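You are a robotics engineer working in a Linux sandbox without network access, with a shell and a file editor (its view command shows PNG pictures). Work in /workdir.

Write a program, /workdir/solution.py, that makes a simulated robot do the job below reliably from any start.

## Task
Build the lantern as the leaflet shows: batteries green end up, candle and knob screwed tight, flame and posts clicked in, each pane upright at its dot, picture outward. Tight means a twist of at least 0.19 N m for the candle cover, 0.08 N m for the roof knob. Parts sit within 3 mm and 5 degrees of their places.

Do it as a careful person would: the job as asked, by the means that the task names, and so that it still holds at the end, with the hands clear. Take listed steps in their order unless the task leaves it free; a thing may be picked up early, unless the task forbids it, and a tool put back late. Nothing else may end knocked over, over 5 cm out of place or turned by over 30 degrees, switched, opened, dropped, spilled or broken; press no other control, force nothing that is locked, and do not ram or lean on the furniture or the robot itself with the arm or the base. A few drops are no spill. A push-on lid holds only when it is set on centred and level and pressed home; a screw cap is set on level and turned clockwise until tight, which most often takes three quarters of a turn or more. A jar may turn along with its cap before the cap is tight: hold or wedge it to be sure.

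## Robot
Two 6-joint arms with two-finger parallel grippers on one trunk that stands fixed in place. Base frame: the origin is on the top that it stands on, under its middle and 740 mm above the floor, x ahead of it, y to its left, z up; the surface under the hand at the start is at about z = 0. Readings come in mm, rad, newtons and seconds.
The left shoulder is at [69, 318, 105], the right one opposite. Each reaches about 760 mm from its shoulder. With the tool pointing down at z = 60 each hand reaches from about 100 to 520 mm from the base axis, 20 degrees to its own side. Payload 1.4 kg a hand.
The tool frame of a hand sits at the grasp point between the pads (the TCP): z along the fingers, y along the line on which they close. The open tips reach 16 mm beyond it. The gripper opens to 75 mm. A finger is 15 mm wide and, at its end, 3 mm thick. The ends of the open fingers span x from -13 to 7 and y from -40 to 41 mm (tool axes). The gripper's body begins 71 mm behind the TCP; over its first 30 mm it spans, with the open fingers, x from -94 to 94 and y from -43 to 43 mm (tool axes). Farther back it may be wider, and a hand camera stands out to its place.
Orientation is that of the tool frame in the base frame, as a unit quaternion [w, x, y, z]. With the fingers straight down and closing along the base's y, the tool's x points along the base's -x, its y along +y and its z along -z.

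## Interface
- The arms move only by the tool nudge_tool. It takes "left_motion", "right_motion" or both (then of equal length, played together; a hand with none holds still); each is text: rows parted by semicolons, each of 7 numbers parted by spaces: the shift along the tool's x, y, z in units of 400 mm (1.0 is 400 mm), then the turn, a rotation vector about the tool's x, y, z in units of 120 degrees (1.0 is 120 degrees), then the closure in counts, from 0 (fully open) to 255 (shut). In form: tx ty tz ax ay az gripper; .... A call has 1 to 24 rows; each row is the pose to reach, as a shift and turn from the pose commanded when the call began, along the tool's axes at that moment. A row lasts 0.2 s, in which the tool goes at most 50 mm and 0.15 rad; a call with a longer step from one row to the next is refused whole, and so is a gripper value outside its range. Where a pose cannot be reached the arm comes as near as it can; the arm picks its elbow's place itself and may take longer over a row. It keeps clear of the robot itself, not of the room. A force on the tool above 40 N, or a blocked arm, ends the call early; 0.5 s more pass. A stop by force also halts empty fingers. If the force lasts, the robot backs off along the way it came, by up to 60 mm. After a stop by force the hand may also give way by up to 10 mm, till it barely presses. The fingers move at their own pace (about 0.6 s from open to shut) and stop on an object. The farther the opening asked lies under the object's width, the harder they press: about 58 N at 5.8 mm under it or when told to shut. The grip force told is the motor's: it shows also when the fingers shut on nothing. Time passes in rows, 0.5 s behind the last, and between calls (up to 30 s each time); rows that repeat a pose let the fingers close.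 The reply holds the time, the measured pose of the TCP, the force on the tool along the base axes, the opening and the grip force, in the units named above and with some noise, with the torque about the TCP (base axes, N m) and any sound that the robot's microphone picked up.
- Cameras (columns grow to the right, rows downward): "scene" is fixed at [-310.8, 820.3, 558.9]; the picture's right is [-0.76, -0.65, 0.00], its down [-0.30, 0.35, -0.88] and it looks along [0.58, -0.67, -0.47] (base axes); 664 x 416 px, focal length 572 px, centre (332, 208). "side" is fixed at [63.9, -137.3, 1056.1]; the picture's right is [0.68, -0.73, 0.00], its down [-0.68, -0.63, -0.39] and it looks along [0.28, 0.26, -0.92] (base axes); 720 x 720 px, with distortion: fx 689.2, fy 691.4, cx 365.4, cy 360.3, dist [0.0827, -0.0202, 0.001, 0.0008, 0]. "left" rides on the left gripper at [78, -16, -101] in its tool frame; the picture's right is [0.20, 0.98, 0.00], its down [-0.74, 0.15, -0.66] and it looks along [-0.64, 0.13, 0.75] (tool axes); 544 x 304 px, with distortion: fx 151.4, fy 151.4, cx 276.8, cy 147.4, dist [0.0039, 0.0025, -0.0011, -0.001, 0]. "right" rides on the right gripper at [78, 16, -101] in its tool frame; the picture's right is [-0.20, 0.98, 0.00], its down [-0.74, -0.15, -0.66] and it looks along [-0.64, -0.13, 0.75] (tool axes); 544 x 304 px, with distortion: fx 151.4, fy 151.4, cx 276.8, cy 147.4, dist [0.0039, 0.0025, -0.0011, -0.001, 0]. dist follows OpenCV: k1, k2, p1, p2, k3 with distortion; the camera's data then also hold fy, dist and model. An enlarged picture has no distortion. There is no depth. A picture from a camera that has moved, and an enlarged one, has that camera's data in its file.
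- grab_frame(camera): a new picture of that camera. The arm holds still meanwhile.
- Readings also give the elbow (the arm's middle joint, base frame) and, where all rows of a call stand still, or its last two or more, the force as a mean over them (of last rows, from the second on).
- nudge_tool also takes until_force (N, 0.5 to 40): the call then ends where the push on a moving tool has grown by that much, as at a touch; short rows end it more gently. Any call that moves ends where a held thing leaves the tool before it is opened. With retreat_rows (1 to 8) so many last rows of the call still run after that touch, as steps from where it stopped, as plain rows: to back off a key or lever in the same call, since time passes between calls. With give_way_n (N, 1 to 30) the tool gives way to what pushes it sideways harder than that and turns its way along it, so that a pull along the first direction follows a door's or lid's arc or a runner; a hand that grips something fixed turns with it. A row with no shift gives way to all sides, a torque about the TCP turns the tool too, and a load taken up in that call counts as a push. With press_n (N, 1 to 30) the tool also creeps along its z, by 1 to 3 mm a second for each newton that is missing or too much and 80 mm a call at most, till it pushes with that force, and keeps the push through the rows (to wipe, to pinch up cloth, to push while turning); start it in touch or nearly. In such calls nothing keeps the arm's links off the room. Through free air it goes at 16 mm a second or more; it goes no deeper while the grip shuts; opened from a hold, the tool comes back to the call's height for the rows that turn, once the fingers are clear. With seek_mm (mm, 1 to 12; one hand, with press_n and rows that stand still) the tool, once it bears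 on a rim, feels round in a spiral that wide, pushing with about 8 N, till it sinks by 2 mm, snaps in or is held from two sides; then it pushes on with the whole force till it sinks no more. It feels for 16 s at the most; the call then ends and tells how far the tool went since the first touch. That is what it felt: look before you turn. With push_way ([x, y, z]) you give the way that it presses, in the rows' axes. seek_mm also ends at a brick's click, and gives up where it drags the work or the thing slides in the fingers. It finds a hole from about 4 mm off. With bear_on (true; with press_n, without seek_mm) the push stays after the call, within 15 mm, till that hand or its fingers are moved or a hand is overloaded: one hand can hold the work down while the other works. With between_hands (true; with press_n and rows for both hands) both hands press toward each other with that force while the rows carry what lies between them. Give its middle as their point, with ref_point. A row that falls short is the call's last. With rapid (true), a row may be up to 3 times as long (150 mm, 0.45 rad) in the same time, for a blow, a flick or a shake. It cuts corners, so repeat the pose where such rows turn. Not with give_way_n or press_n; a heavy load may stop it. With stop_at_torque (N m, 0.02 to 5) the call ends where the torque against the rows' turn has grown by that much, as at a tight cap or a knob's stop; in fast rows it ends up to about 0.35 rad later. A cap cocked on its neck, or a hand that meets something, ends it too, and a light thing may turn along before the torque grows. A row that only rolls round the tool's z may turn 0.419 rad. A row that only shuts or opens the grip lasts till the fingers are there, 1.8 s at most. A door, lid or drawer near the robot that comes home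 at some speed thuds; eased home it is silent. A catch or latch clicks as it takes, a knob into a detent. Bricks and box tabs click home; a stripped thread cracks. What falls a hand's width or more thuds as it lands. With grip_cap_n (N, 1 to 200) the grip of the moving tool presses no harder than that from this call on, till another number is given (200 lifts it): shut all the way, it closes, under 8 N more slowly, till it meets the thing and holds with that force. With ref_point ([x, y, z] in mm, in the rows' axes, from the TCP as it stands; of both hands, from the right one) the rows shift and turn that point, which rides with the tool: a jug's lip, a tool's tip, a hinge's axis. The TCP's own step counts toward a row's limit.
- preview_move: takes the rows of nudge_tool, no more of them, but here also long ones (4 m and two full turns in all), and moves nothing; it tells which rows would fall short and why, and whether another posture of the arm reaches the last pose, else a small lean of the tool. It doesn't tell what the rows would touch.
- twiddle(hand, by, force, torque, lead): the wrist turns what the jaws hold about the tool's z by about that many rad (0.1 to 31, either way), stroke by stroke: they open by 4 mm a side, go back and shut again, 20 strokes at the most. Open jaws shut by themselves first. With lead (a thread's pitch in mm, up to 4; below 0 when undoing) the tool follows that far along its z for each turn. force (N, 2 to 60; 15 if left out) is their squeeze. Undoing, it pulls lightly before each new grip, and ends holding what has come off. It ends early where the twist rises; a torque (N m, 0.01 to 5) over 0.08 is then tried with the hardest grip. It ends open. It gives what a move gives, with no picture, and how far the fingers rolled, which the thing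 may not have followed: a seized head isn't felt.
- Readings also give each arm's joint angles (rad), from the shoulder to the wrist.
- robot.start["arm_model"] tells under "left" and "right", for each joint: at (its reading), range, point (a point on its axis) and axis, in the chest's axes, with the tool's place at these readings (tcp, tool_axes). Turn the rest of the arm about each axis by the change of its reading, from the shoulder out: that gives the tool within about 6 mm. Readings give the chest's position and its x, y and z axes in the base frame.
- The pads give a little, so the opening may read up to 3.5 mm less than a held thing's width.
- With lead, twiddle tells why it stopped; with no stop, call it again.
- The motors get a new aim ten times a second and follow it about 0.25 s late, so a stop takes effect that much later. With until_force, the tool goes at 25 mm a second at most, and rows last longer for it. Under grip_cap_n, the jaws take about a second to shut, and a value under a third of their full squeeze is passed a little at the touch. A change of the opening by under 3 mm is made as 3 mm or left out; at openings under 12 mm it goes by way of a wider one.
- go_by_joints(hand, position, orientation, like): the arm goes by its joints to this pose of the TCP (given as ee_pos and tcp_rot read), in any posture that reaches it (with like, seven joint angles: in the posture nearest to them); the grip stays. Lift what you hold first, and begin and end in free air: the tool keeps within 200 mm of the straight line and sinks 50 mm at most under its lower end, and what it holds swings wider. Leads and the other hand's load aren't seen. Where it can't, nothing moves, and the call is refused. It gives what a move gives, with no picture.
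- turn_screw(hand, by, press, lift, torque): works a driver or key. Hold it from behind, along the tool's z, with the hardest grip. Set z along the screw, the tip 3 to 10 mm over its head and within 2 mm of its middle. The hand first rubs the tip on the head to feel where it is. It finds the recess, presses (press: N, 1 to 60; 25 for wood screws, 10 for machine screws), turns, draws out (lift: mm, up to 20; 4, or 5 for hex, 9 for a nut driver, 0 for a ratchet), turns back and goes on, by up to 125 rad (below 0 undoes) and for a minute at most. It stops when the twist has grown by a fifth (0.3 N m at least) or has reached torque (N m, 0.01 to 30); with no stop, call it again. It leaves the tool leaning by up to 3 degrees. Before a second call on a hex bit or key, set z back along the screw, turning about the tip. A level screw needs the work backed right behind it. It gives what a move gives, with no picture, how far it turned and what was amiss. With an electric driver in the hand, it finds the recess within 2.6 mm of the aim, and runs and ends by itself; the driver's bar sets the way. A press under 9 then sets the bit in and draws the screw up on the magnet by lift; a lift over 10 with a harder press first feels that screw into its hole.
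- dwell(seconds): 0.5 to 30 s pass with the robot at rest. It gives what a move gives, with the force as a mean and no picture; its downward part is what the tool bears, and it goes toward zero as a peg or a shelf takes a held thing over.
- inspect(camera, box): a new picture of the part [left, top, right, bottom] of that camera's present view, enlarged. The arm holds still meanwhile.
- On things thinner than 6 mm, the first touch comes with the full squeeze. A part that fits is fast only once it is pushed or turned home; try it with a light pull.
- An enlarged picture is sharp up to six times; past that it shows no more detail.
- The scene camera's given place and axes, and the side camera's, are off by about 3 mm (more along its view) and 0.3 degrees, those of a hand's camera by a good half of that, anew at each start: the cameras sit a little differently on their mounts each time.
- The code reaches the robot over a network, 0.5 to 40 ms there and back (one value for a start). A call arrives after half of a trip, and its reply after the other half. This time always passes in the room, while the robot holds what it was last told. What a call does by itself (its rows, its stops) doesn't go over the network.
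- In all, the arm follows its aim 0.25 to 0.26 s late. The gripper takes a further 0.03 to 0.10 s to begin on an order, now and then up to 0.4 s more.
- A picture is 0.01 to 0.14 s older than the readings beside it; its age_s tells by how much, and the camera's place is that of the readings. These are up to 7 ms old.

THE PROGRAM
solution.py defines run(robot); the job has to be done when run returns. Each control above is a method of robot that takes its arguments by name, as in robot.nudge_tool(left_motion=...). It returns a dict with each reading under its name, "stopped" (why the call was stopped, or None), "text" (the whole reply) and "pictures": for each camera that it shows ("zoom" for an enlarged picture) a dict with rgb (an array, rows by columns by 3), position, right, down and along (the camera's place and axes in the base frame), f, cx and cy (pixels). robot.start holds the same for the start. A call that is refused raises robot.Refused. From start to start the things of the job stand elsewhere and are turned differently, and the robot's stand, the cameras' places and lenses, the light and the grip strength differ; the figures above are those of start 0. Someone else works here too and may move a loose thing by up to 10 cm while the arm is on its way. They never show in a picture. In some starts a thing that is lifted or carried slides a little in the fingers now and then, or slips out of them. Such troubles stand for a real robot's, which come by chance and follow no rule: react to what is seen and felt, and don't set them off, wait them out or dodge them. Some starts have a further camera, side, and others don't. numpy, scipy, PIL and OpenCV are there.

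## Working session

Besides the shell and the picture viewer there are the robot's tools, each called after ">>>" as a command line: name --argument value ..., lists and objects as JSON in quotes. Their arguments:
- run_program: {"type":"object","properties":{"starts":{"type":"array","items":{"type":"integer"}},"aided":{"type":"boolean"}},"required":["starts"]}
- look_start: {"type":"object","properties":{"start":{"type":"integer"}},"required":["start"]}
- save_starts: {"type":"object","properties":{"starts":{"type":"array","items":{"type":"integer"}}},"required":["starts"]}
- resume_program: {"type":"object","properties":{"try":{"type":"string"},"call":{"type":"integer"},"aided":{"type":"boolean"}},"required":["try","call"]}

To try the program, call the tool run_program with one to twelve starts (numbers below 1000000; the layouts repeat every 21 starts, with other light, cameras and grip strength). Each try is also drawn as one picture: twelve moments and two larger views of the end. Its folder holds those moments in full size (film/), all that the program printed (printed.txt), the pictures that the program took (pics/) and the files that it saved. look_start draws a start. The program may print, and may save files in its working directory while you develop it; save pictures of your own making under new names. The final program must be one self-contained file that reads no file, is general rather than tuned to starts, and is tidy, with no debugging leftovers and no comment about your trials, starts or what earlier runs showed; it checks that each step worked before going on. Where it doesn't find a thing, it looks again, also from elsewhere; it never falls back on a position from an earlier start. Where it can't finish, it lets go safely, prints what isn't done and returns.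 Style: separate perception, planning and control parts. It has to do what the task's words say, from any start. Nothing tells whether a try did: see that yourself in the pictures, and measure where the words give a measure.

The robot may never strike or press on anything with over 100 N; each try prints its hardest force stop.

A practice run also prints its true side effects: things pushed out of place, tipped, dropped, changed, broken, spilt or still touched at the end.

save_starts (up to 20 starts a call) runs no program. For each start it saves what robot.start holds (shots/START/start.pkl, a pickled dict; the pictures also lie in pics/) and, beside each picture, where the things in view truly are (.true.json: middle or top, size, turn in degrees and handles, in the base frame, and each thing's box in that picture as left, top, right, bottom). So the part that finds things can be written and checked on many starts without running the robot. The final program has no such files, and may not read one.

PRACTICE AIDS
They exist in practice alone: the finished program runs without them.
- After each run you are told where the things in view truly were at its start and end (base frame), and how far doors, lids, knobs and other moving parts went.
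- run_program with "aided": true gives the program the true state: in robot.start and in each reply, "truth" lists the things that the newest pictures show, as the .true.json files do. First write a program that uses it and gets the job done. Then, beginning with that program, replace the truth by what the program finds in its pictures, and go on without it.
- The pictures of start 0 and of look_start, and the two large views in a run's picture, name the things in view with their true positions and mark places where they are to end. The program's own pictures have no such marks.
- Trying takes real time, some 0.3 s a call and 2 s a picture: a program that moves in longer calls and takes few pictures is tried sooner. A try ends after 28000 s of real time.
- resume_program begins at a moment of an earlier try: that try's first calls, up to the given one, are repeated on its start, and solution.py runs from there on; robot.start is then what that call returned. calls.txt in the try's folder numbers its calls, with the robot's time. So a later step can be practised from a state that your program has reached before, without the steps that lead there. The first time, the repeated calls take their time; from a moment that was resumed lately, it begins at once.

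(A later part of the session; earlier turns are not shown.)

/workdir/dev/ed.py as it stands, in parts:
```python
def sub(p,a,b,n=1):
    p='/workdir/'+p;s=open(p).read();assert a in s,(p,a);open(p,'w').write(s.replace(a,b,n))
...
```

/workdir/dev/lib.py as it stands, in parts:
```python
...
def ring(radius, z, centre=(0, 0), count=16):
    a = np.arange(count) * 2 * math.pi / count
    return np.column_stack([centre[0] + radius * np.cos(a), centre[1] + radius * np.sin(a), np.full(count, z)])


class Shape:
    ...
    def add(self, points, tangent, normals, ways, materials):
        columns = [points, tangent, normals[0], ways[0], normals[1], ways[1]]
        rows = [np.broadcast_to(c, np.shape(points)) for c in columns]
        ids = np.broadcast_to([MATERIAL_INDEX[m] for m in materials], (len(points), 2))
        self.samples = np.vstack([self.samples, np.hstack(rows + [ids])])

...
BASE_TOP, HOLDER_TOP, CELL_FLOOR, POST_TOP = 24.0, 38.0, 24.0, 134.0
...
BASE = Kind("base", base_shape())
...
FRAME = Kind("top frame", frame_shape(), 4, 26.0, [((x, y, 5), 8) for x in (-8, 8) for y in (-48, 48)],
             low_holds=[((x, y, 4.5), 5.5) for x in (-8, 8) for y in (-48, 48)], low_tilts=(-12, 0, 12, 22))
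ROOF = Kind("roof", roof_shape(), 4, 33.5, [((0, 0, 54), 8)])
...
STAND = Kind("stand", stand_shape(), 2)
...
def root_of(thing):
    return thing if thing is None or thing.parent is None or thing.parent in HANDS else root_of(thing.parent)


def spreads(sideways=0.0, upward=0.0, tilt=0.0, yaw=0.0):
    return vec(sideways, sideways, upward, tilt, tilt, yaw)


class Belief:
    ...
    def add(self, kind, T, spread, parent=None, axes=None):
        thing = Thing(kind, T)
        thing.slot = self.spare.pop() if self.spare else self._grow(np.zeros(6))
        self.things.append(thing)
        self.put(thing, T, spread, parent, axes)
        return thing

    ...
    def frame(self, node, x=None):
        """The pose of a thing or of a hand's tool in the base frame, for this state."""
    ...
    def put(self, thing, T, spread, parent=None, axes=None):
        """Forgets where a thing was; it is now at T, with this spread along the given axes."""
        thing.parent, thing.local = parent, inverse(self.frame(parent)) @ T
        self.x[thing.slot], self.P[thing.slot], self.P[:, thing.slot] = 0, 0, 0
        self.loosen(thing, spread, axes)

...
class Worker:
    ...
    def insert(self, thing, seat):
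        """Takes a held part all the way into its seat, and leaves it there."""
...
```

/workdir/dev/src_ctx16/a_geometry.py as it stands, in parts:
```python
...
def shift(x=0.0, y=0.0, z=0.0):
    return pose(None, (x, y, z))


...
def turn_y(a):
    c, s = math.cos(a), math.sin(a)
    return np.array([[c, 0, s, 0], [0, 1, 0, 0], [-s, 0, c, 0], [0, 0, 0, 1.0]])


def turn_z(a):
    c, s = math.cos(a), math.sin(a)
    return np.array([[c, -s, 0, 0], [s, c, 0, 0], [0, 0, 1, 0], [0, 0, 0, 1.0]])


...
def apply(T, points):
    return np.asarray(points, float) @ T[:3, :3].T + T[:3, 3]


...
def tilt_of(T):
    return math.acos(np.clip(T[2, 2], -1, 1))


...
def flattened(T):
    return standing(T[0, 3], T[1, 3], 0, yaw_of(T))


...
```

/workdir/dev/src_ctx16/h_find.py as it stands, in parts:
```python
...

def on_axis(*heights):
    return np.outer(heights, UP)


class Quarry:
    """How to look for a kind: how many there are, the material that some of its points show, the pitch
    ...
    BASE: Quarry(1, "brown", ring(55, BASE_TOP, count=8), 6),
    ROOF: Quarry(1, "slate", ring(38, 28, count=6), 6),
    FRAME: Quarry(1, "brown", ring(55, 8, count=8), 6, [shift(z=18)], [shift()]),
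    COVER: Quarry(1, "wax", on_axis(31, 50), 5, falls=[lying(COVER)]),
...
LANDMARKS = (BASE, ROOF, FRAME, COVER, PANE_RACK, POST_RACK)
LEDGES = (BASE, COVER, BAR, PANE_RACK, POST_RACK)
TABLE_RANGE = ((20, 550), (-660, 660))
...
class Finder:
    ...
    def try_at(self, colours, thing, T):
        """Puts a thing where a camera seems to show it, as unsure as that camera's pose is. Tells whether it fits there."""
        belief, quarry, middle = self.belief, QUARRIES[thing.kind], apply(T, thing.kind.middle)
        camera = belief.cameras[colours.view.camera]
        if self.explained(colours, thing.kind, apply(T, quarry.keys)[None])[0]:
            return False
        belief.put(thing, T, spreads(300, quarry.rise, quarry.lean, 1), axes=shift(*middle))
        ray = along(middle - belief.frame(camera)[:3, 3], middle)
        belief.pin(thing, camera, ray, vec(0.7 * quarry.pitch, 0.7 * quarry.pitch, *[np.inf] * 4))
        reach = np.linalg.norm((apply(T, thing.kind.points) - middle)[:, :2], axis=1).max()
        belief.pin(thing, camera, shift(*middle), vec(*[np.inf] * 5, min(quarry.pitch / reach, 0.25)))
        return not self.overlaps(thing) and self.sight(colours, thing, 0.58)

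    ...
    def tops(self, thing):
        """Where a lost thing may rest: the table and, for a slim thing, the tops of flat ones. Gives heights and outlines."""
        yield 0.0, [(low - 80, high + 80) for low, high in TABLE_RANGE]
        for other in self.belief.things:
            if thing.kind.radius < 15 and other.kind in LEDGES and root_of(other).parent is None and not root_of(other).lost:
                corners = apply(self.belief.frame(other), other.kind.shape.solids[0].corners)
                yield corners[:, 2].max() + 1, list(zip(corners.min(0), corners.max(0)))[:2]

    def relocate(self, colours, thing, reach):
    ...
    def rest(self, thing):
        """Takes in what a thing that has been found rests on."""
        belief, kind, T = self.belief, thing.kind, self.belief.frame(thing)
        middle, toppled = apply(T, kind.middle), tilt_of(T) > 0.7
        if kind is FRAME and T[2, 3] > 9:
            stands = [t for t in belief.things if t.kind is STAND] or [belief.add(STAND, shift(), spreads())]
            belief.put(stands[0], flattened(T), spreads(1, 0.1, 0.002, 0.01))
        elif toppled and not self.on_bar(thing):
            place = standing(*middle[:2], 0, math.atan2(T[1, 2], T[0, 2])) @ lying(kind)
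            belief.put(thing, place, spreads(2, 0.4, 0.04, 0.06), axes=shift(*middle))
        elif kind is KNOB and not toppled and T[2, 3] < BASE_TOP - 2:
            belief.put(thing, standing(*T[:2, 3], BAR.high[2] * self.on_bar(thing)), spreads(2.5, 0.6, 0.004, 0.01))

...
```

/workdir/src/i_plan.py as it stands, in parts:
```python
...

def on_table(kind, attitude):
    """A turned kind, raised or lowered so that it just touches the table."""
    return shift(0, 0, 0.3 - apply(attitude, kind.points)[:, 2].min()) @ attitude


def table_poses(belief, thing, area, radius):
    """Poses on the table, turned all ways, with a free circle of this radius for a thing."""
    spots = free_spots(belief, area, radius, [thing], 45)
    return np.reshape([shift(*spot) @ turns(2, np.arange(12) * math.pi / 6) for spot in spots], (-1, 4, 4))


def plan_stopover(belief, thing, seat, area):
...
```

View /workdir/view/m.png

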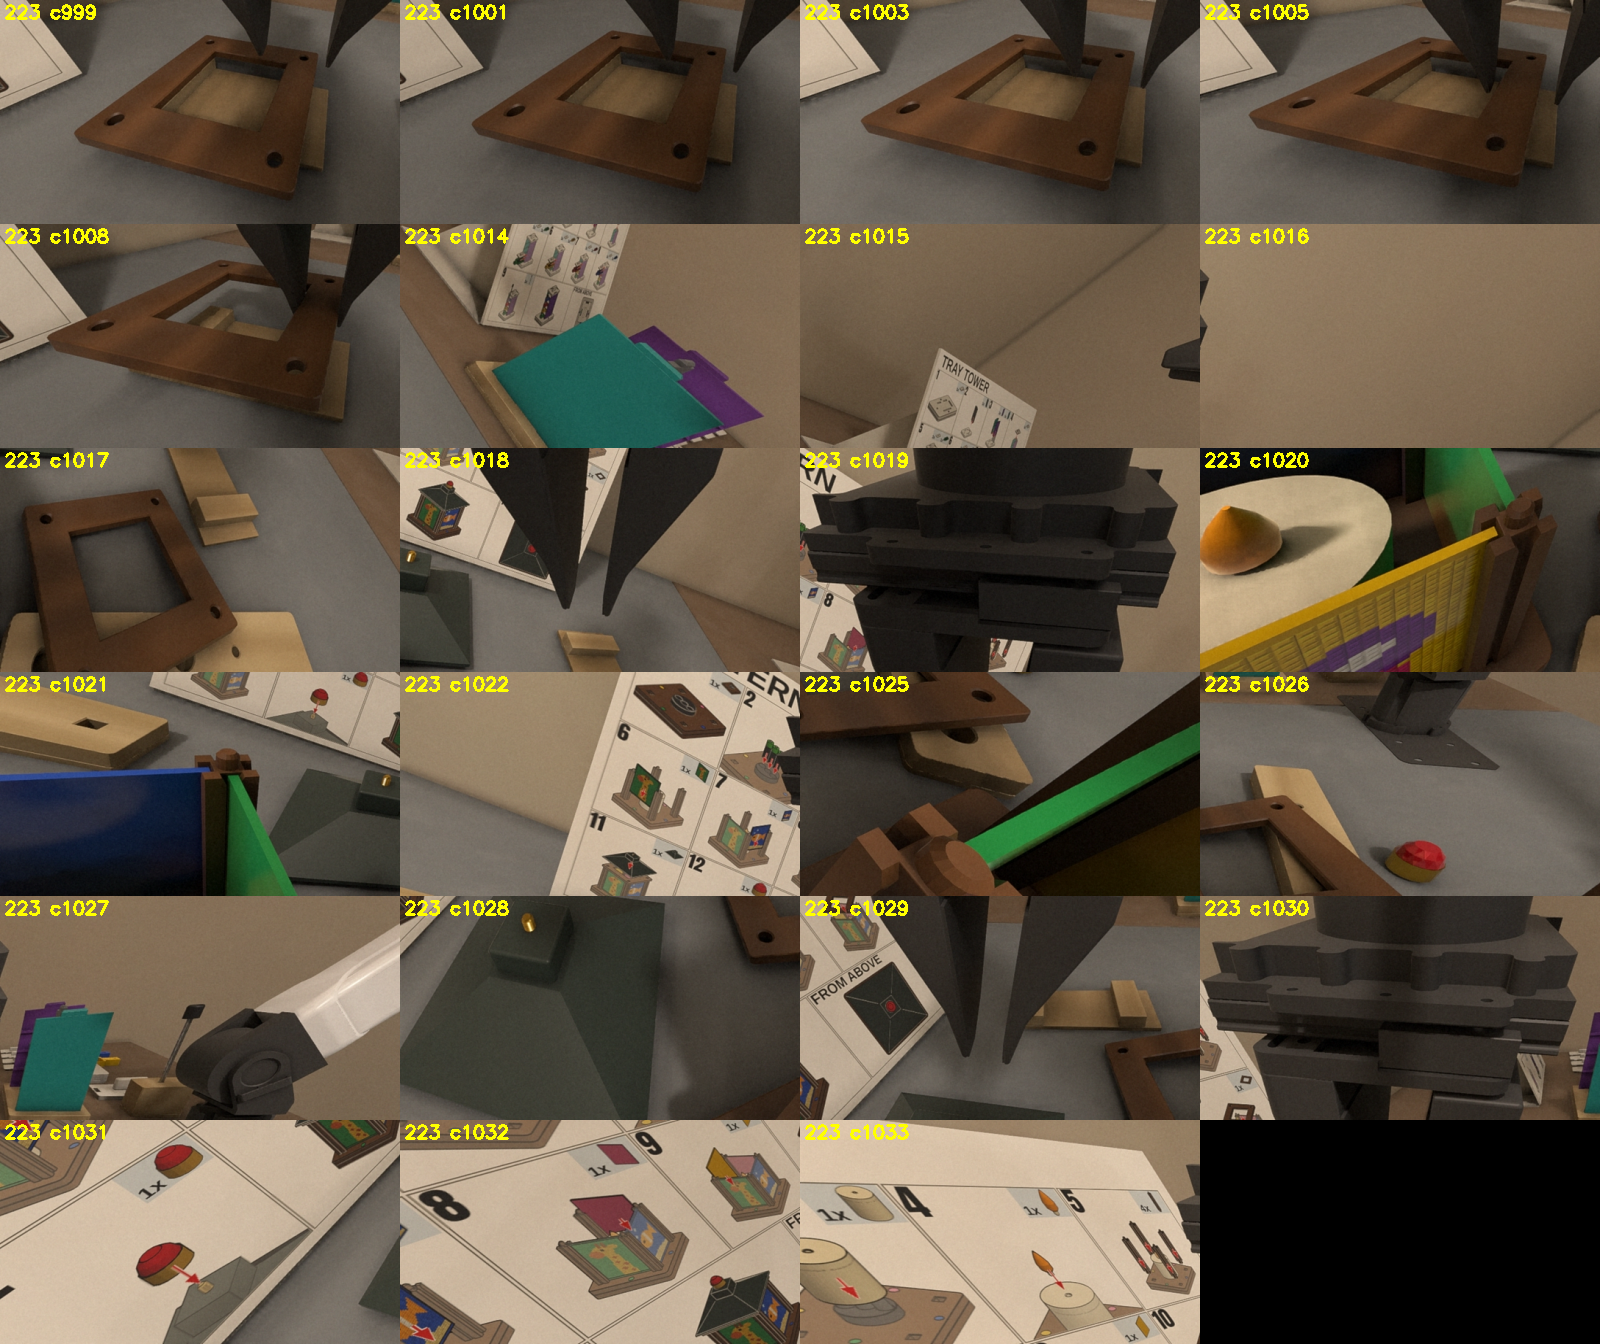

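```bash
cd /workdir && for d in runs/*; do if grep -q "slipped out" $d/printed.txt 2>/dev/null; then if ! grep -q "FORCED" $d/log.txt 2>/dev/null; then echo "$d $(grep 'slipped out' $d/printed.txt | sed 's/.*: the //; s/ has slipped.*//' | tr '\n' ',')"; fi; fi; done; cat src/d_robot.py; cat src/b_shape.py | sed -n '/class Kind/,$p'
```

```text
runs/062_start213 top frame,
runs/066_start223 top frame,
runs/066_start224 top frame,


# ============================================================================
# Models: the robot
# ============================================================================

HANDS = ("left", "right")
OTHER = {"left": "right", "right": "left"}
SIDE = {"left": 1, "right": -1}
JOINT_LOW = vec(-2.5, -1.54, 0.035, -1.536, -1.536, -2.059)
JOINT_HIGH = vec(2.5, 2.06, 3.05, 1.536, 1.536, 2.059)
JOINT_STIFFNESS = vec(80, 80, 80, 10, 10, 10)
FULL_OPENING = 75.0
DOWNWARD = pose(np.diag([-1.0, 1.0, -1.0]))
WRIST_TO_TCP = vec(44, 0, 166.3)
# For each joint: the step that leads to it, its axis, its sense and its angle at a reading of zero.
JOINTS = ((shift(), 2, 1, 0), (shift(20, 0, 105), 1, 1, 0), (shift(0, 0, 264), 1, 1, -math.pi / 2),
          (shift(245, 0, 60), 1, 1, -math.pi / 2), (shift(0, 0, -74), 0, -1, 0), (shift(), 2, -1, 0))
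FLANGE = DOWNWARD @ shift(*WRIST_TO_TCP)

# The robot's mast and mounting plates, and the wall; and the room that is kept out of until the table has been seen.
FIXTURES = [Solid(np.vstack([ring(56, 0), ring(56, 75)])), Solid(np.vstack([ring(36, 0), ring(36, 900)])),
            Solid(box_corners((10, 112), (200, 400), (0, 4))), Solid(box_corners((10, 112), (-400, -200), (0, 4))),
            Solid(box_corners((705, 900), (-1200, 1200), (0, 900)))]
UNSEEN = [Solid(box_corners((130, 900), (-1200, 1200), (0, 165))),
          Solid(np.vstack([box_corners((515, 900), (-1200, 1200), (0,)), box_corners((650, 900), (-1200, 1200), (300,))]))]


def arm_foot(hand):
    return shift(60, 300 * SIDE[hand], 0)


def joints_of(hand, reading):
    """The six joint angles of a reading, counted alike for both arms and refined by the finer reading of the pose."""
    j, mirror = reading[hand + "_joint angles"], -SIDE[hand]
    q = vec(mirror * j[0], j[1], j[3], j[4], mirror * (j[5] - math.pi / 2), mirror * j[6])
    T, told = tool_pose(arm_foot(hand), q), Rotation.from_quat(np.roll(reading[hand + "_tcp_rot"], -1)).as_matrix()
    weight = 1 / vec(0.1, 0.1, 0.1, 7e-4, 7e-4, 7e-4)
    J = weight[:, None] * (adjoint(shift(*-T[:3, 3])) @ joint_screws(arm_foot(hand), q)[0])
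    miss = weight * np.concatenate([reading[hand + "_ee_pos"] - T[:3, 3], rotvec_of(told @ T[:3, :3].T)])
    return q + np.clip(np.linalg.solve(J.T @ J + np.eye(6) / 6e-4 ** 2, J.T @ miss), -0.002, 0.002)


def link_frames(foot, Q):
    """For a stack of postures: the frames after each joint, and the tool's."""
    frames, T = [], foot
    for k, (step, axis, sense, zero) in enumerate(JOINTS):
        T = T @ step @ turns(axis, sense * Q[:, k] + zero)
        frames.append(T)
    return frames + [T @ FLANGE]


def tool_pose(foot, q):
    return link_frames(foot, q[None])[-1][0]


def postures(foot, tools):
    """The joint angles for a stack of tool poses; NaN where the arm is too short."""
    tools = inverse(foot) @ np.reshape(tools, (-1, 4, 4))
    R = tools[:, :3, :3]
    wrist = tools[:, :3, 3] - R @ WRIST_TO_TCP
    swing = np.arctan2(wrist[:, 1], wrist[:, 0])
    M = turns(2, -swing)[:, :3, :3] @ R @ DOWNWARD[:3, :3]
    pitch = np.arctan2(M[:, 0, 2], M[:, 2, 2])
    out = np.hypot(wrist[:, 0], wrist[:, 1]) + 74 * np.sin(pitch) - 20
    up = wrist[:, 2] + 74 * np.cos(pitch) - 105
    forearm = math.hypot(245, 60)
    cosine = (out ** 2 + up ** 2 - 264 ** 2 - forearm ** 2) / (2 * 264 * forearm)
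    bend = np.arccos(np.where(np.abs(cosine) < 1, cosine, np.nan))
    shoulder = np.arctan2(out, up) - np.arctan2(forearm * np.sin(bend), 264 + forearm * np.cos(bend))
    elbow = bend + math.atan2(60, 245)
    return np.column_stack([swing, shoulder, elbow, pitch + math.pi - shoulder - elbow,
                            np.arcsin(np.clip(M[:, 1, 2], -1, 1)), -np.arctan2(M[:, 1, 0], M[:, 1, 1])])


def eased_postures(foot, tools, error):
    """As postures; but where the wrist cannot bend far enough or the arm is too short, the fingers lean outward about the TCP."""
    tools = np.reshape(tools, (-1, 4, 4)).copy()
    Q = postures(foot, tools)
    for _ in range(10):
        excess = np.where(Q[:, 2] > 0.44, Q[:, 3] - error[3] - JOINT_HIGH[3] + 0.04, 0.02)
        some = excess > 0.002
        if not some.any():
            break
        plane = (foot @ turns(2, Q[some, 0]))[:, :3, :3]
        tools[some, :3, :3] = plane @ turns(1, -excess[some])[:, :3, :3] @ plane.transpose(0, 2, 1) @ tools[some, :3, :3]
        Q[some] = postures(foot, tools[some])
    return Q


def joint_screws(foot, q):
    """The twist of each joint in the base frame, as columns; and the weight's torque on each, in N m."""
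    frames = np.array(link_frames(foot, q[None]))[:, 0]
    axes = np.array([sense * frames[k, :3, axis] for k, (_, axis, sense, _) in enumerate(JOINTS)])
    screws = np.hstack([np.cross(frames[:6, :3, 3], axes), axes])
    torque = np.zeros(6)
    for last, mass, point in ((2, 1.5, frames[2, :3, 3]), (3, 1.0, frames[3, :3, 3]), (6, 1.0, apply(frames[6], (-40, 0, -100)))):
        torque[:last] += (screws[:last, 2] + np.cross(axes[:last], point)[:, 2]) * mass * 9.81e-3
    return screws.T, torque


def bends(foot, Q, points, newtons):
    """For a stack of postures: how far the command has to lead the soft joints to push down at a point."""
    torques = [sense * (np.cross(points - T[:, :3, 3], -newtons * UP) * T[:, :3, axis]).sum(1)
               for T, (_, axis, sense, _) in zip(link_frames(foot, Q), JOINTS)]
    return np.column_stack(torques) / 1000 / JOINT_STIFFNESS


def finger_back(z):
    return np.interp(z, (-55, -47, -37, 16), (-96, -96, -57, -5))


def finger_thickness(z):
    return np.interp(z, (-45, -14, 16), (22, 7.5, 3))


def finger_shape(side, front=7.0, tip=16.0, t0=2.25, t1=7.3, z1=-13.1, t2=21.0, back=-4.6, back2=-50.3, in0=0.0, in2=1.5):
    """One finger, with its inner face at y = 0."""
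    s = Shape()
    for levels in ((16, -14), (-14, -37, -45, -55)):
        s.body([(x, side * y, z) for z in levels for x in (7, finger_back(z)) for y in (0, finger_thickness(z))])
    faces = ("finger", "finger")
    for (ta, za), (tb, zb) in (((t0, tip - 1), (t1, z1)), ((t1, z1), (t2, -45))):
        s.line(vec(front, side * ta, za), vec(front, side * tb, zb), [(1, 0, 0), (0, side, 0)], faces, 12)
    s.line(vec(back, side * in0, tip), vec(back2, side * in2, -30), [(0, -side, 0), (-1, 0, 1)], faces, 20)
    return s


FINGER_KINDS = {side: Kind("finger", finger_shape(side), skin=1.0) for side in (-1, 1)}
PALM = [Solid(box_corners((-98, 7), (-41, 41), (-83, -55)))]


def pad_point(bite):
    """The point in the tool's frame that lies this far inside both long edges of the fingers."""
    return vec(7 - bite, 0, 28 - 2.414 * bite)


def hand_balls(hand, opening):
    """Balls (x, y, z, radius) in the tool's frame that fill the hand; the fingers' come first."""
    balls = []
    for z in (14.3, 9.5, 4, -2, -9, -17, -27, -38, -47):
        r = finger_thickness(z) / 2 + 0.2
        count = int((7 - finger_back(z)) / max(5.5, 1.7 * r)) + 1
        balls += [(x, side * (opening / 2 + r), z, r) for x in np.linspace(7 - r, finger_back(z) + r, count) for side in (-1, 1)]
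    balls += [(x, y, -68, 16) for x in (-84, -59, -33, -7) for y in (-27, 0, 27)]
    balls += [(-84, 0, -94, 17), (87, -18 * SIDE[hand], -111, 20), (55, -12 * SIDE[hand], -116, 14), (20, -6 * SIDE[hand], -120, 14)]
    balls += [(-44, 0, z, 33) for z in (-105, -138, -170)]
    return np.array(balls)


# Balls that fill the links, by the frame that carries them.
LINK_BALLS = {
    0: np.array([(0, 0, 14, 40), (0, 0, 48, 39), (15, 0, 101, 55)], float),
    1: np.array([(0, 0, z, r) for z, r in ((52, 41), (80, 31), (108, 30), (140, 34), (175, 38), (212, 44), (264, 54))], float),
    2: np.array([(-25, 0, 30, 44), (25, 0, 45, 46)] + [(x, 0, 60, 43) for x in (70, 115, 160, 205, 245)], float),
    3: np.array([(35, 0, -28, 38), (45, 0, -74, 38), (75, 0, -74, 38)], float),
}
COARSE_BALLS = 7 + sum(len(balls) for balls in LINK_BALLS.values())


def arm_balls(foot, Q, tool_balls):
    """For a stack of postures: the balls' centres, and their radii. The links' balls come last."""
    frames = link_frames(foot, Q)
    groups = [(frames[6], tool_balls)] + [(frames[k], LINK_BALLS[k]) for k in (3, 2, 1, 0)]
    centres = [balls[:, :3] @ T[:, :3, :3].transpose(0, 2, 1) + T[:, None, :3, 3] for T, balls in groups]
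    return np.concatenate(centres, axis=1), np.concatenate([balls[:, 3] for _, balls in groups])
class Kind:
    """A sort of thing: its shape, how many turns about z leave it alike (0: any), and its width in a grip.

    A hold is a point of it between the pads, which close along its y, and how far that point
    lies inside the fingers' outline. The low holds and tilts are for when it lies on the table.
    """

    def __init__(self, name, shape, folds=1, width=0.0, holds=(), tilts=(0, 12, 22, 32, 42),
                 low_holds=(), low_tilts=(-75, -65, -55, -45, 45, 55, 65, 75), skin=0.4):
        self.name, self.shape, self.folds, self.width, self.skin = name, shape, folds, width, skin
        self.holds, self.tilts = holds, tilts
        self.low_holds, self.low_tilts = (low_holds, low_tilts) if low_holds else (holds, tilts)
        corners = np.vstack([solid.corners for solid in shape.solids])
        self.low, self.high = corners.min(0), corners.max(0)
        self.middle = (self.low + self.high) / 2
        self.corners = box_corners(*zip(self.low, self.high))
        self.radius = float(np.linalg.norm(corners[:, :2], axis=1).max())
        seams = np.vstack([solid.seams for solid in shape.solids])
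        share = np.linspace(0, 1, 15)[:, None, None]
        points = np.vstack([corners, (seams[:, 0] * share + seams[:, 1] * (1 - share)).reshape(-1, 3)])
        self.points = points[np.unique(np.round(points / max(7.0, self.radius / 5)), axis=0, return_index=True)[1]]
```

```bash
cd /workdir && cat src/f_belief.py; sed -n '/class Colours/,$p' src/e_fit.py
```

```text
# ============================================================================
# Perception: the belief about arms, cameras and things
# ============================================================================

class Thing:
    """Something with an uncertain pose on its parent: a hand, another thing, or the table (None)."""

    def __init__(self, kind, local, parent=None):
        self.kind, self.local, self.parent = kind, local, parent
        self.slot, self.sightings, self.votes = None, [], np.zeros(4)
        self.lost, self.fixed, self.tried, self.home = False, False, [], None


def root_of(thing):
    return thing if thing is None or thing.parent is None or thing.parent in HANDS else root_of(thing.parent)


def spreads(sideways=0.0, upward=0.0, tilt=0.0, yaw=0.0):
    return vec(sideways, sideways, upward, tilt, tilt, yaw)


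class Belief:
    """One Kalman filter over the poses of all things and cameras, and the errors of the joints.

    A joint's error is the sum of: an offset, a bend under weight, play taken up by weight, play
    taken up by the last motion, and two leftovers that fade as the joint moves far or a little.
    """

    JOINT_SPREADS = np.array([[0.045] * 6, [0, 0.002, 0.002, 0.01, 0.01, 0], [0, 0.004, 0.004, 0.004, 0.003, 0.002],
                              [0.001] + [0.0007] * 5, [0.0035] * 6, [0.0013] + [0.0008] * 5])
    PLAY = vec(0.0023, 0.0005, 0.0005, 0.0005, 0.0006, 0.0005)
    FADES = {4: 0.4, 5: 0.005}

    def __init__(self, start):
        self.x, self.P = np.zeros(0), np.zeros((0, 0))
        self.things, self.cameras, self.feet, self.fingers, self.joint_slots = [], {}, {}, {}, {}
        self.q, self.opening, self.lash, self.features, self.spare = {}, {}, {}, {}, []
        self.fixtures, self.wariness = FIXTURES + UNSEEN, 0.0
        for hand in HANDS:
            self.feet[hand] = self._enter(Thing(None, arm_foot(hand)), vec(7, 7, 5, 0.015, 0.015, 0.002))
            self.joint_slots[hand] = self._grow(self.JOINT_SPREADS.ravel())
            self.x[self.joint_slots[hand]][18:24] = -self.PLAY
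            self.fingers[hand] = {side: self._enter(Thing(FINGER_KINDS[side], shift(), hand), spreads(0.15, 0.15, 0.002, 0.002))
                                  for side in (-1, 1)}
            self.q[hand], self.lash[hand] = joints_of(hand, start), np.zeros(6)
        self.read(start)
        for name, picture in start["pictures"].items():
            told = View(name, picture).told
            if name in HANDS:
                camera = Thing(None, inverse(tool_pose(arm_foot(name), self.q[name])) @ told, name)
                self.cameras[name] = self._enter(camera, vec(2, 2, 2.5, 0.005, 0.005, 0.005))
            else:
                self.cameras[name] = self._enter(Thing(None, told), vec(3, 3, 5, 0.005, 0.005, 0.005))

    def _grow(self, spread):
        slot = slice(len(self.x), len(self.x) + len(spread))
        self.x = np.concatenate([self.x, np.zeros(len(spread))])
        self.P = np.pad(self.P, (0, len(spread)))
        self.P[slot, slot] = np.diag(np.square(spread))
        return slot

    def _enter(self, thing, spread):
        thing.slot = self._grow(spread)
        return thing

    def add(self, kind, T, spread, parent=None, axes=None):
        thing = Thing(kind, T)
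        thing.slot = self.spare.pop() if self.spare else self._grow(np.zeros(6))
        self.things.append(thing)
        self.put(thing, T, spread, parent, axes)
        return thing

    def family(self, thing):
        """A thing, and all that rides on it."""
        return [thing] + [member for t in self.things if t.parent is thing for member in self.family(t)]

    def drop(self, thing):
        for member in self.family(thing):
            self.things.remove(member)
            self.spare.append(member.slot)

    def snapshot(self):
        return self.x.copy(), self.P.copy(), [(t, t.parent, t.local) for t in self.things]

    def restore(self, snapshot):
        self.x, self.P, things = snapshot[0].copy(), snapshot[1].copy(), snapshot[2]
        for thing, parent, local in things:
            thing.parent, thing.local = parent, local

    def read(self, reading, approach=None):
        """Takes in the arms' readings; approach holds, by hand, the posture that the arm last came from."""
        for hand in HANDS:
            for q in ([approach[hand]] if approach and hand in approach else []) + [joints_of(hand, reading)]:
                self._turn_joints(hand, q)
            self.features[hand] = self._features(hand, self.q[hand])
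            self.opening[hand] = float(reading[hand + "_width"])
            for side, finger in self.fingers[hand].items():
                finger.local = shift(0, side * self.opening[hand] / 2, 0)

    def _turn_joints(self, hand, q):
        moved = np.abs(q - self.q[hand])
        self.q[hand], self.lash[hand] = q, self._lash(hand, q)
        for row, fade in self.FADES.items():
            at = self.joint_slots[hand].start + 6 * row + np.arange(6)
            kept = np.exp(-(moved + min(moved.max(), 0.004)) / fade)
            self.x[at] *= kept
            self.P[at] *= kept[:, None]
            self.P[:, at] *= kept
            self.P[at, at] += (1 - kept ** 2) * self.JOINT_SPREADS[row] ** 2

    def _lash(self, hand, q):
        """To which side each joint's play is taken up after a move to this read posture, from -1 to 1."""
        play = np.maximum(-self.x[self.joint_slots[hand]][18:24], 0.001)
        return np.clip(self.lash[hand] + (q - self.q[hand]) / play, -1, 1)

    def _features(self, hand, q, kept=(1.0, 1.0)):
        torque = joint_screws(arm_foot(hand), q)[1]
        terms = np.ones(6), torque, np.tanh(torque / 0.05), self._lash(hand, q), np.ones(6) * kept[0], np.ones(6) * kept[1]
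        return np.hstack([np.diag(term) for term in terms])

    def joint_error(self, hand, q=None):
        """True less read angles: now, or as expected in another read posture."""
        features = self.features[hand]
        if q is not None:
            features = self._features(hand, q, [np.exp(-np.abs(q - self.q[hand]) / fade) for fade in self.FADES.values()])
        return features @ self.x[self.joint_slots[hand]]

    def posture(self, hand):
        return self.q[hand] + self.joint_error(hand)

    def reading_for(self, hand, posture):
        """The reading at which the arm will truly have this posture."""
        q = posture - self.joint_error(hand)
        for _ in range(4):
            q = posture - self.joint_error(hand, q)
        return q

    def frame(self, node, x=None):
        """The pose of a thing or of a hand's tool in the base frame, for this state."""
        x = self.x if x is None else x
        if node is None:
            return np.eye(4)
        if node in HANDS:
            return tool_pose(self.frame(self.feet[node], x), self.q[node] + self.features[node] @ x[self.joint_slots[node]])
        return self.frame(node.parent, x) @ node.local @ nudge_of(x[node.slot])

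    def foot(self, hand):
        return self.frame(self.feet[hand])

    def held(self, hand):
        return next((thing for thing in self.things if thing.parent == hand), None)

    def _slope(self, node):
        """How the node's frame moves with the state, as twists in the base frame."""
        if node is None:
            return np.zeros((6, len(self.x)))
        if node in HANDS:
            J = self._slope(self.feet[node])
            J[:, self.joint_slots[node]] = joint_screws(self.foot(node), self.posture(node))[0] @ self.features[node]
        else:
            J = self._slope(node.parent)
            J[:, node.slot] = adjoint(self.frame(node))
        return J

    def slope(self, node, other, at):
        """How the node moves against the other with the state, as twists in the frame at."""
        return adjoint(inverse(at)) @ (self._slope(node) - self._slope(other))

    def doubt(self, node, other, point):
        """The spread of a point of the node against the other, along the base axes and about them."""
        G = self.slope(node, other, shift(*point))
        return np.sqrt(np.maximum(np.diag(G @ self.P @ G.T), 0))

    def put(self, thing, T, spread, parent=None, axes=None):
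        """Forgets where a thing was; it is now at T, with this spread along the given axes."""
        thing.parent, thing.local = parent, inverse(self.frame(parent)) @ T
        self.x[thing.slot], self.P[thing.slot], self.P[:, thing.slot] = 0, 0, 0
        self.loosen(thing, spread, axes)

    def loosen(self, thing, spread, axes=None):
        """Allows for a thing having moved by this much, along the base axes or along and about given ones."""
        T = self.frame(thing)
        A = adjoint(inverse(T) @ (pose(None, T[:3, 3]) if axes is None else axes)) * spread
        self.P[thing.slot, thing.slot] += A @ A.T

    def jolt(self, thing, much=1.0):
        """Allows for a thing having slid in the fingers, or with all that it is part of over the table."""
        root = root_of(thing)
        if root.parent in HANDS:
            self.loosen(root, much * vec(4, 0.5, 4, 0.04, 0.16, 0.03), self.frame(root.parent) @ shift(0, 0, 6))
        else:
            self.loosen(root, much * spreads(6, 0, 0, 0.1))

    def slip(self, thing, depth, angle=0.0):
        """Supposes that a held thing has slid down and turned between the pads by about so much."""
        down = -self.frame(thing.parent)[2, :3] * (1, 0, 1)
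        thing.local = about(vec(0, 0, 6), turn_y(angle)) @ shift(*down * depth) @ thing.local
        self.jolt(thing)

    def unsettle(self, thing):
        """Allows for a thing leaning in its seat."""
        self.loosen(thing, spreads(0.8, 2, 0.09, 0.05))

    def shake(self, hand):
        """Allows for an arm being off by more than usual in this posture."""
        at = self.joint_slots[hand].start + 24 + np.arange(6)
        self.P[at, at] += 0.012 ** 2

    def turn(self, thing, T):
        """Counts a thing's own axes as turned by T."""
        A = adjoint(inverse(T))
        thing.local = thing.local @ T
        self.P[thing.slot] = A @ self.P[thing.slot]
        self.P[:, thing.slot] = self.P[:, thing.slot] @ A.T

    def pin(self, thing, other, axes, spread):
        """Takes in that a thing's pose against the other is right within this spread (infinite where unknown)."""
        known = np.isfinite(spread)
        G = self.slope(thing, other, axes)[known]
        K = np.linalg.solve(G @ self.P @ G.T + np.diag(spread[known] ** 2), G @ self.P).T
        self.correct(0, K @ G @ self.P)

    def correct(self, change, gain):
        self.x = self.x + change
        self.P = self.P - (gain + gain.T) / 2
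        for thing in self.things:
            thing.local, self.x[thing.slot] = thing.local @ nudge_of(self.x[thing.slot]), 0

    def balls(self, hand):
        """The balls that fill an arm as it stands."""
        centres, radii = arm_balls(self.foot(hand), self.posture(hand)[None], hand_balls(hand, self.opening[hand]))
        return centres[0], radii
class Colours:
    """For each material, how much each pixel of a picture is like it."""

    def __init__(self, view):
        self.view, self.tones = view, view.tones(cv2.GaussianBlur(view.rgb, (0, 0), 1.0))
        self.maps, self.sighted = {}, []

    def at(self, material, points):
        """The likeness at points in the camera's frame; NaN out of view."""
        if material not in self.maps:
            self.maps[material] = np.pad(likeness(self.tones, material, 2.5), 1, constant_values=np.nan)
        view, depth = self.view, np.maximum(points[..., 2], 1e-3)
        u, v = (np.clip(points[..., k] / depth * view.focal[k] + view.centre[k] + 1.5, 0, size + 1).astype(np.int32)
                for k, size in enumerate((view.width, view.height)))
        return self.maps[material][v, u]


def probes(parts, eye, step):
    """Pairs of points just inside and outside the outlines of parts (kind, pose), and the materials inside."""
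    rows = []
    for kind, T in parts:
        E = kind.shape.edges(apply(inverse(T), eye))
        E = E[E[:, 10] == 0]
        rows.append(np.column_stack([apply(T, E[:, :3]), E[:, 3:6] @ T[:3, :3].T, E[:, 6:9] @ T[:3, :3].T, E[:, 9]]))
    E = np.vstack(rows)
    E = E[::1 + len(E) // 120]
    sight = unit(E[:, :3] - eye)
    out = unit(np.cross(E[:, 3:6], sight))
    out *= -np.sign((out * E[:, 6:9]).sum(1))[:, None] * step
    bodies = [(shift(*-eye) @ T, kind.shape.solids, -0.35) for kind, T in parts]
    rim = ~hidden(E[:, :3] + out - eye + (300 if len(parts) == 1 else 0) * sight, bodies)
    return E[rim, :3] - out[rim], E[rim, :3] + out[rim], E[rim, 9].astype(int)


def hunches(colours, eye, parts, spots, pitch, span):
    """For each spot on the table: how well the outlines of parts fit there at best, and at which yaw."""
    reach = max(np.linalg.norm(apply(T, kind.points)[:, :2], axis=1).max() for kind, T in parts)
    yaws = np.linspace(0, span, int(span * reach / pitch / 1.5) + 1, endpoint=False)
    scores = np.zeros((len(spots), len(yaws)))
    cells = np.unique(np.round(unit(spots - eye[:3, 3]) * 3), axis=0, return_inverse=True)[1].ravel()
    for cell in range(cells.max() + 1):
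        some = np.flatnonzero(cells == cell)
        middle = spots[some].mean(0)
        origins = apply(inverse(eye), spots[some]).astype(np.float32)[:, None]
        step = max(0.7 * pitch, 2 * norm(middle - eye[:3, 3]) / colours.view.focal[0])
        for k, yaw in enumerate(yaws):
            inner, outer, materials = probes([(kind, turn_z(yaw) @ T) for kind, T in parts], eye[:3, 3] - middle, step)
            for material in np.unique(materials):
                a, b = (colours.at(material, origins + (side[materials == material] @ eye[:3, :3]).astype(np.float32))
                        for side in (inner, outer))
                scores[some, k] += np.nan_to_num((a - b) / (a + b + 0.25), nan=0.1).clip(-0.1, 0.55).sum(1) / len(materials) / 0.55
    return scores.max(1), yaws[scores.argmax(1)]
```

```bash
cd /workdir && ls runs | sed 's/_start.*//' | uniq -c | tr '\n' ' '; echo; grep -h "^FRAME = " -A1 runs/047_start200/solution.py; for d in runs/*; do if [ -f $d/log.txt ]; then grep -H "jolted.*top frame" $d/log.txt | cut -c1-150; fi; done | head -30; df -h /workdir | tail -1
```

```text
      1 003       1 004       1 005       1 006       1 007       1 008       1 009       2 010       1 011       1 012       1 013       1 014       1 015       1 016       1 017       1 018       1 019       1 020       1 021       1 022      10 023      10 024       1 025       1 026       1 027       1 028       3 029       3 030       1 031       1 032       4 033      12 034      12 035      12 036       7 037       4 038       5 039       5 040       4 041       2 042       1 043       4 044      11 045       8 046      12 047       1 048       1 049       1 050       1 051       1 052       1 053       1 054       1 055       1 056       1 057       1 058       1 059       1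 060       1 061      12 062       1 063       1 064       4 065      12 066 
FRAME = Kind("top frame", frame_shape(), 4, 26.0, [((x, y, 5), 8) for x in (-8, 8) for y in (-48, 48)],
             low_holds=[((x, y, 4.5), 5.5) for x in (-8, 8) for y in (-48, 48)], low_tilts=(-12, 0, 12, 22))
runs/034_start132/log.txt:     jolted top frame 0.125 0.9494949494949495
runs/034_start140/log.txt:     jolted top frame 0.43333333333333335 0.8
/dev/vda        252G   14G   69G  17% /
```

```bash
cd /workdir && for d in runs/*; do if [ -f $d/log.txt ] && ! grep -q FORCED $d/log.txt; then grep -H "TROUBLE.*\(Dropped\|slipped\)" $d/log.txt | cut -c1-150; grep -H -i "left the\|leaves the\|slipped" $d/log.txt | grep -v TROUBLE | cut -c1-330; fi; done | head -40; grep -H -i "slip\|fallen" runs/*/printed.txt | cut -c1-150 | head -40
```

```text
runs/029_start127/log.txt:  c1078 t918.0 nudge_tool right rows1  pos [227.9, 174.2, 250.4] F [0.6, 1.0, 1.6] M [0.08, 0.02, 0.05] w 0.0 40.6 STOP stopped in row 1 (right hand): the held thing left the tool; the commanded pose is now the measured one stopped in row 1 (right hand): the held thing left the tool; the commanded pose 
runs/035_start159/log.txt:     TROUBLE roof Dropped('lost sight of the roof')
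runs/035_start159/log.txt:  c835 t708.9 nudge_tool left rows18  pos [465.8, 62.3, 214.1] F [2.3, 0.2, 1.7] M [0.03, 0.03, 0.03] w 0.0 42.0 STOP stopped in row 4 (left hand): the held thing left the tool; the commanded pose is now the measured one stopped in row 4 (left hand): the held thing left the tool; the commanded pose is n
runs/036_start173/log.txt:     TROUBLE knob Dropped('lost sight of the knob')
runs/036_start173/log.txt:  c894 t807.5 nudge_tool left rows7  pos [291.9, 199.1, 227.6] F [0.1, 0.4, -0.8] M [-0.01, 0.01, -0.03] w 0.0 40.9 STOP stopped in row 5 (left hand): the held thing left the tool; the commanded pose is now the measured one heard: thud | stopped in row 5 (left hand): the held thing left the tool; the co
runs/045_start174/log.txt:     TROUBLE roof Dropped('lost sight of the roof')
runs/045_start174/log.txt:  c840 t783.5 nudge_tool left rows13  pos [496.5, 183.2, 186.3] F [2.4, -0.5, 1.5] M [-0.01, 0.02, 0.0] w 0.0 46.4 STOP stopped in row 3 (left hand): the held thing left the tool; the commanded pose is now the measured one stopped in row 3 (left hand): the held thing left the tool; the commanded pose is
runs/040_start160/printed.txt:Not done: giraffe pane and the steps after it (the giraffe pane has fallen and cannot be taken up).
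runs/042_start160/printed.txt:Not done: giraffe pane and the steps after it (the giraffe pane has fallen and cannot be taken up).
runs/042_start166/printed.txt:Not done: fish pane and the steps after it (the fish pane has fallen and cannot be taken up).
runs/044_start160/printed.txt:Not done: giraffe pane and the steps after it (the giraffe pane has fallen and cannot be taken up).
runs/062_start213/printed.txt:Another go at the top frame: the top frame has slipped out of the fingers.
runs/064_start213/printed.txt:Another go at the top frame: the top frame has slipped out of the fingers.
runs/066_start223/printed.txt:Another go at the top frame: the top frame has slipped out of the fingers.
runs/066_start224/printed.txt:Another go at the top frame: the top frame has slipped out of the fingers.
```

```bash
cd /workdir && grep -n "def flattened" -A6 src/a_geometry.py; grep -n "def standing" -A4 src/a_geometry.py; grep -n "def tilt_of" -A4 src/a_geometry.py; grep -n "def yaw_of" -A4 src/a_geometry.py; cat dev/ed.py; grep -n "STAND" src/*.py | cut -c1-140; python - <<'EOF'
import sys; sys.path.insert(0,'dev')
from ed import sub
sub('src/i_plan.py','''def on_table(kind, attitude):
    """A turned kind, raised or lowered so that it just touches the table."""
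    return shift(0, 0, 0.3 - apply(attitude, kind.points)[:, 2].min()) @ attitude


''','')
p='src/h_find.py'
sub(p,'''def on_axis(*heights):''','''def on_table(kind, attitude):
    """A turned kind, raised or lowered so that it just touches the table."""
    return shift(0, 0, 0.3 - apply(attitude, kind.points)[:, 2].min()) @ attitude


def propped(kind, *leans):
    """A flat kind that leans on something: with an edge on the table or, at a slight lean, with a corner."""
    return [on_table(kind, turn_y(lean) @ turn_z(roll)) for lean in leans for roll in (0, math.pi / 4)[:1 + (lean < 0.5)]]


def on_axis(*heights):''')
sub(p,'''    ROOF: Quarry(1, "slate", ring(38, 28, count=6), 6),''','''    ROOF: Quarry(1, "slate", ring(38, 28, count=6), 6, falls=propped(ROOF, 0.2, 0.4, 0.65)),''')
sub(p,'''[shift(z=18)], [shift()]),''','''[shift(z=18)], [shift()] + propped(FRAME, 0.17, 0.35, 0.55, 0.8, 1.05, 1.3)),''')
sub(p,'''LEDGES = (''','''FLAT = (FRAME, ROOF)
LEDGES = (''')
sub(p,'''        belief.put(thing, T, spreads(300, quarry.rise, quarry.lean, 1), axes=shift(*middle))''','''        rise, lean = (5, 0.08) if self.settled and thing.kind in FLAT else (quarry.rise, quarry.lean)
        belief.put(thing, T, spreads(300, rise, lean, 1), axes=shift(*middle))''')
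sub(p,'''        """Where a lost thing may rest: the table and, for a slim thing, the tops of flat ones. Gives heights and outlines."""
        yield 0.0, [(low - 80, high + 80) for low, high in TABLE_RANGE]
        for other in self.belief.things:
            if thing.kind.radius < 15 and other.kind in LEDGES and root_of(other).parent is None and not root_of(other).lost:
                corners = apply(self.belief.frame(other), other.kind.shape.solids[0].corners)
                yield corners[:, 2].max() + 1, list(zip(corners.min(0), corners.max(0)))[:2]
''','''        """Where a lost thing may rest: on the table, a slim one also on a ledge, a flat one on the posts. Gives heights and outlines."""
        yield 0.0, [(low - 80, high + 80) for low, high in TABLE_RANGE]
        for other in self.belief.things:
            if other.kind in LEDGES and root_of(other).parent is None and not root_of(other).lost:
                corners = apply(self.belief.frame(other), other.kind.shape.solids[0].corners)
                outline = list(zip(corners.min(0), corners.max(0)))[:2]
                if thing.kind.radius < 15:
                    yield corners[:, 2].max() + 1, outline
                elif thing.kind in FLAT and other.kind is BASE:
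                    yield POST_TOP + 3, outline
''')
sub(p,'''        if kind is FRAME and T[2, 3] > 9:
            stands = [t for t in belief.things if t.kind is STAND] or [belief.add(STAND, shift(), spreads())]
            belief.put(stands[0], flattened(T), spreads(1, 0.1, 0.002, 0.01))
        elif toppled''','''        if kind is FRAME and not self.settled:
            belief.add(STAND, flattened(T), spreads(1, 0.1, 0.002, 0.01))
        elif kind in FLAT:
            lean = 0.002 if tilt_of(T) < 0.06 else 0.03
            if self.settled and apply(T, kind.points)[:, 2].min() < 4:
                belief.put(thing, on_table(kind, T if lean > 0.01 else flattened(T)), spreads(2.5, 70 * lean, lean, 0.02))
        elif toppled''')
EOF
dev/build.sh
```

```text
109:def flattened(T):
110-    return standing(T[0, 3], T[1, 3], 0, yaw_of(T))
111-
112-
113-def along(axis, position=(0, 0, 0), hint=(1.0, 0.0, 0.0)):
114-    """A pose whose z is this axis and whose x is near the hint."""
115-    z = unit(axis)
105:def standing(x, y, z=0.0, yaw=0.0):
106-    return shift(x, y, z) @ turn_z(yaw)
107-
108-
109-def flattened(T):
101:def tilt_of(T):
102-    return math.acos(np.clip(T[2, 2], -1, 1))
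103-
104-
105-def standing(x, y, z=0.0, yaw=0.0):
97:def yaw_of(T):
98-    return math.atan2(T[1, 0], T[0, 0])
99-
100-
101-def tilt_of(T):
def sub(p,a,b,n=1):
    p='/workdir/'+p;s=open(p).read();assert a in s,(p,a);open(p,'w').write(s.replace(a,b,n))
def between(p,a,b,new):
    """replace from the start of a up to (not including) b; b=None: to the end"""
    p='/workdir/'+p;s=open(p).read();i=s.index(a);j=len(s) if b is None else s.index(b,i+1);open(p,'w').write(s[:i]+new+s[j:])
src/c_parts.py:122:STAND = Kind("stand", stand_shape(), 2)
src/h_find.py:300:            stands = [t for t in belief.things if t.kind is STAND] or [belief.add(STAND, shift(), spreads())]
```

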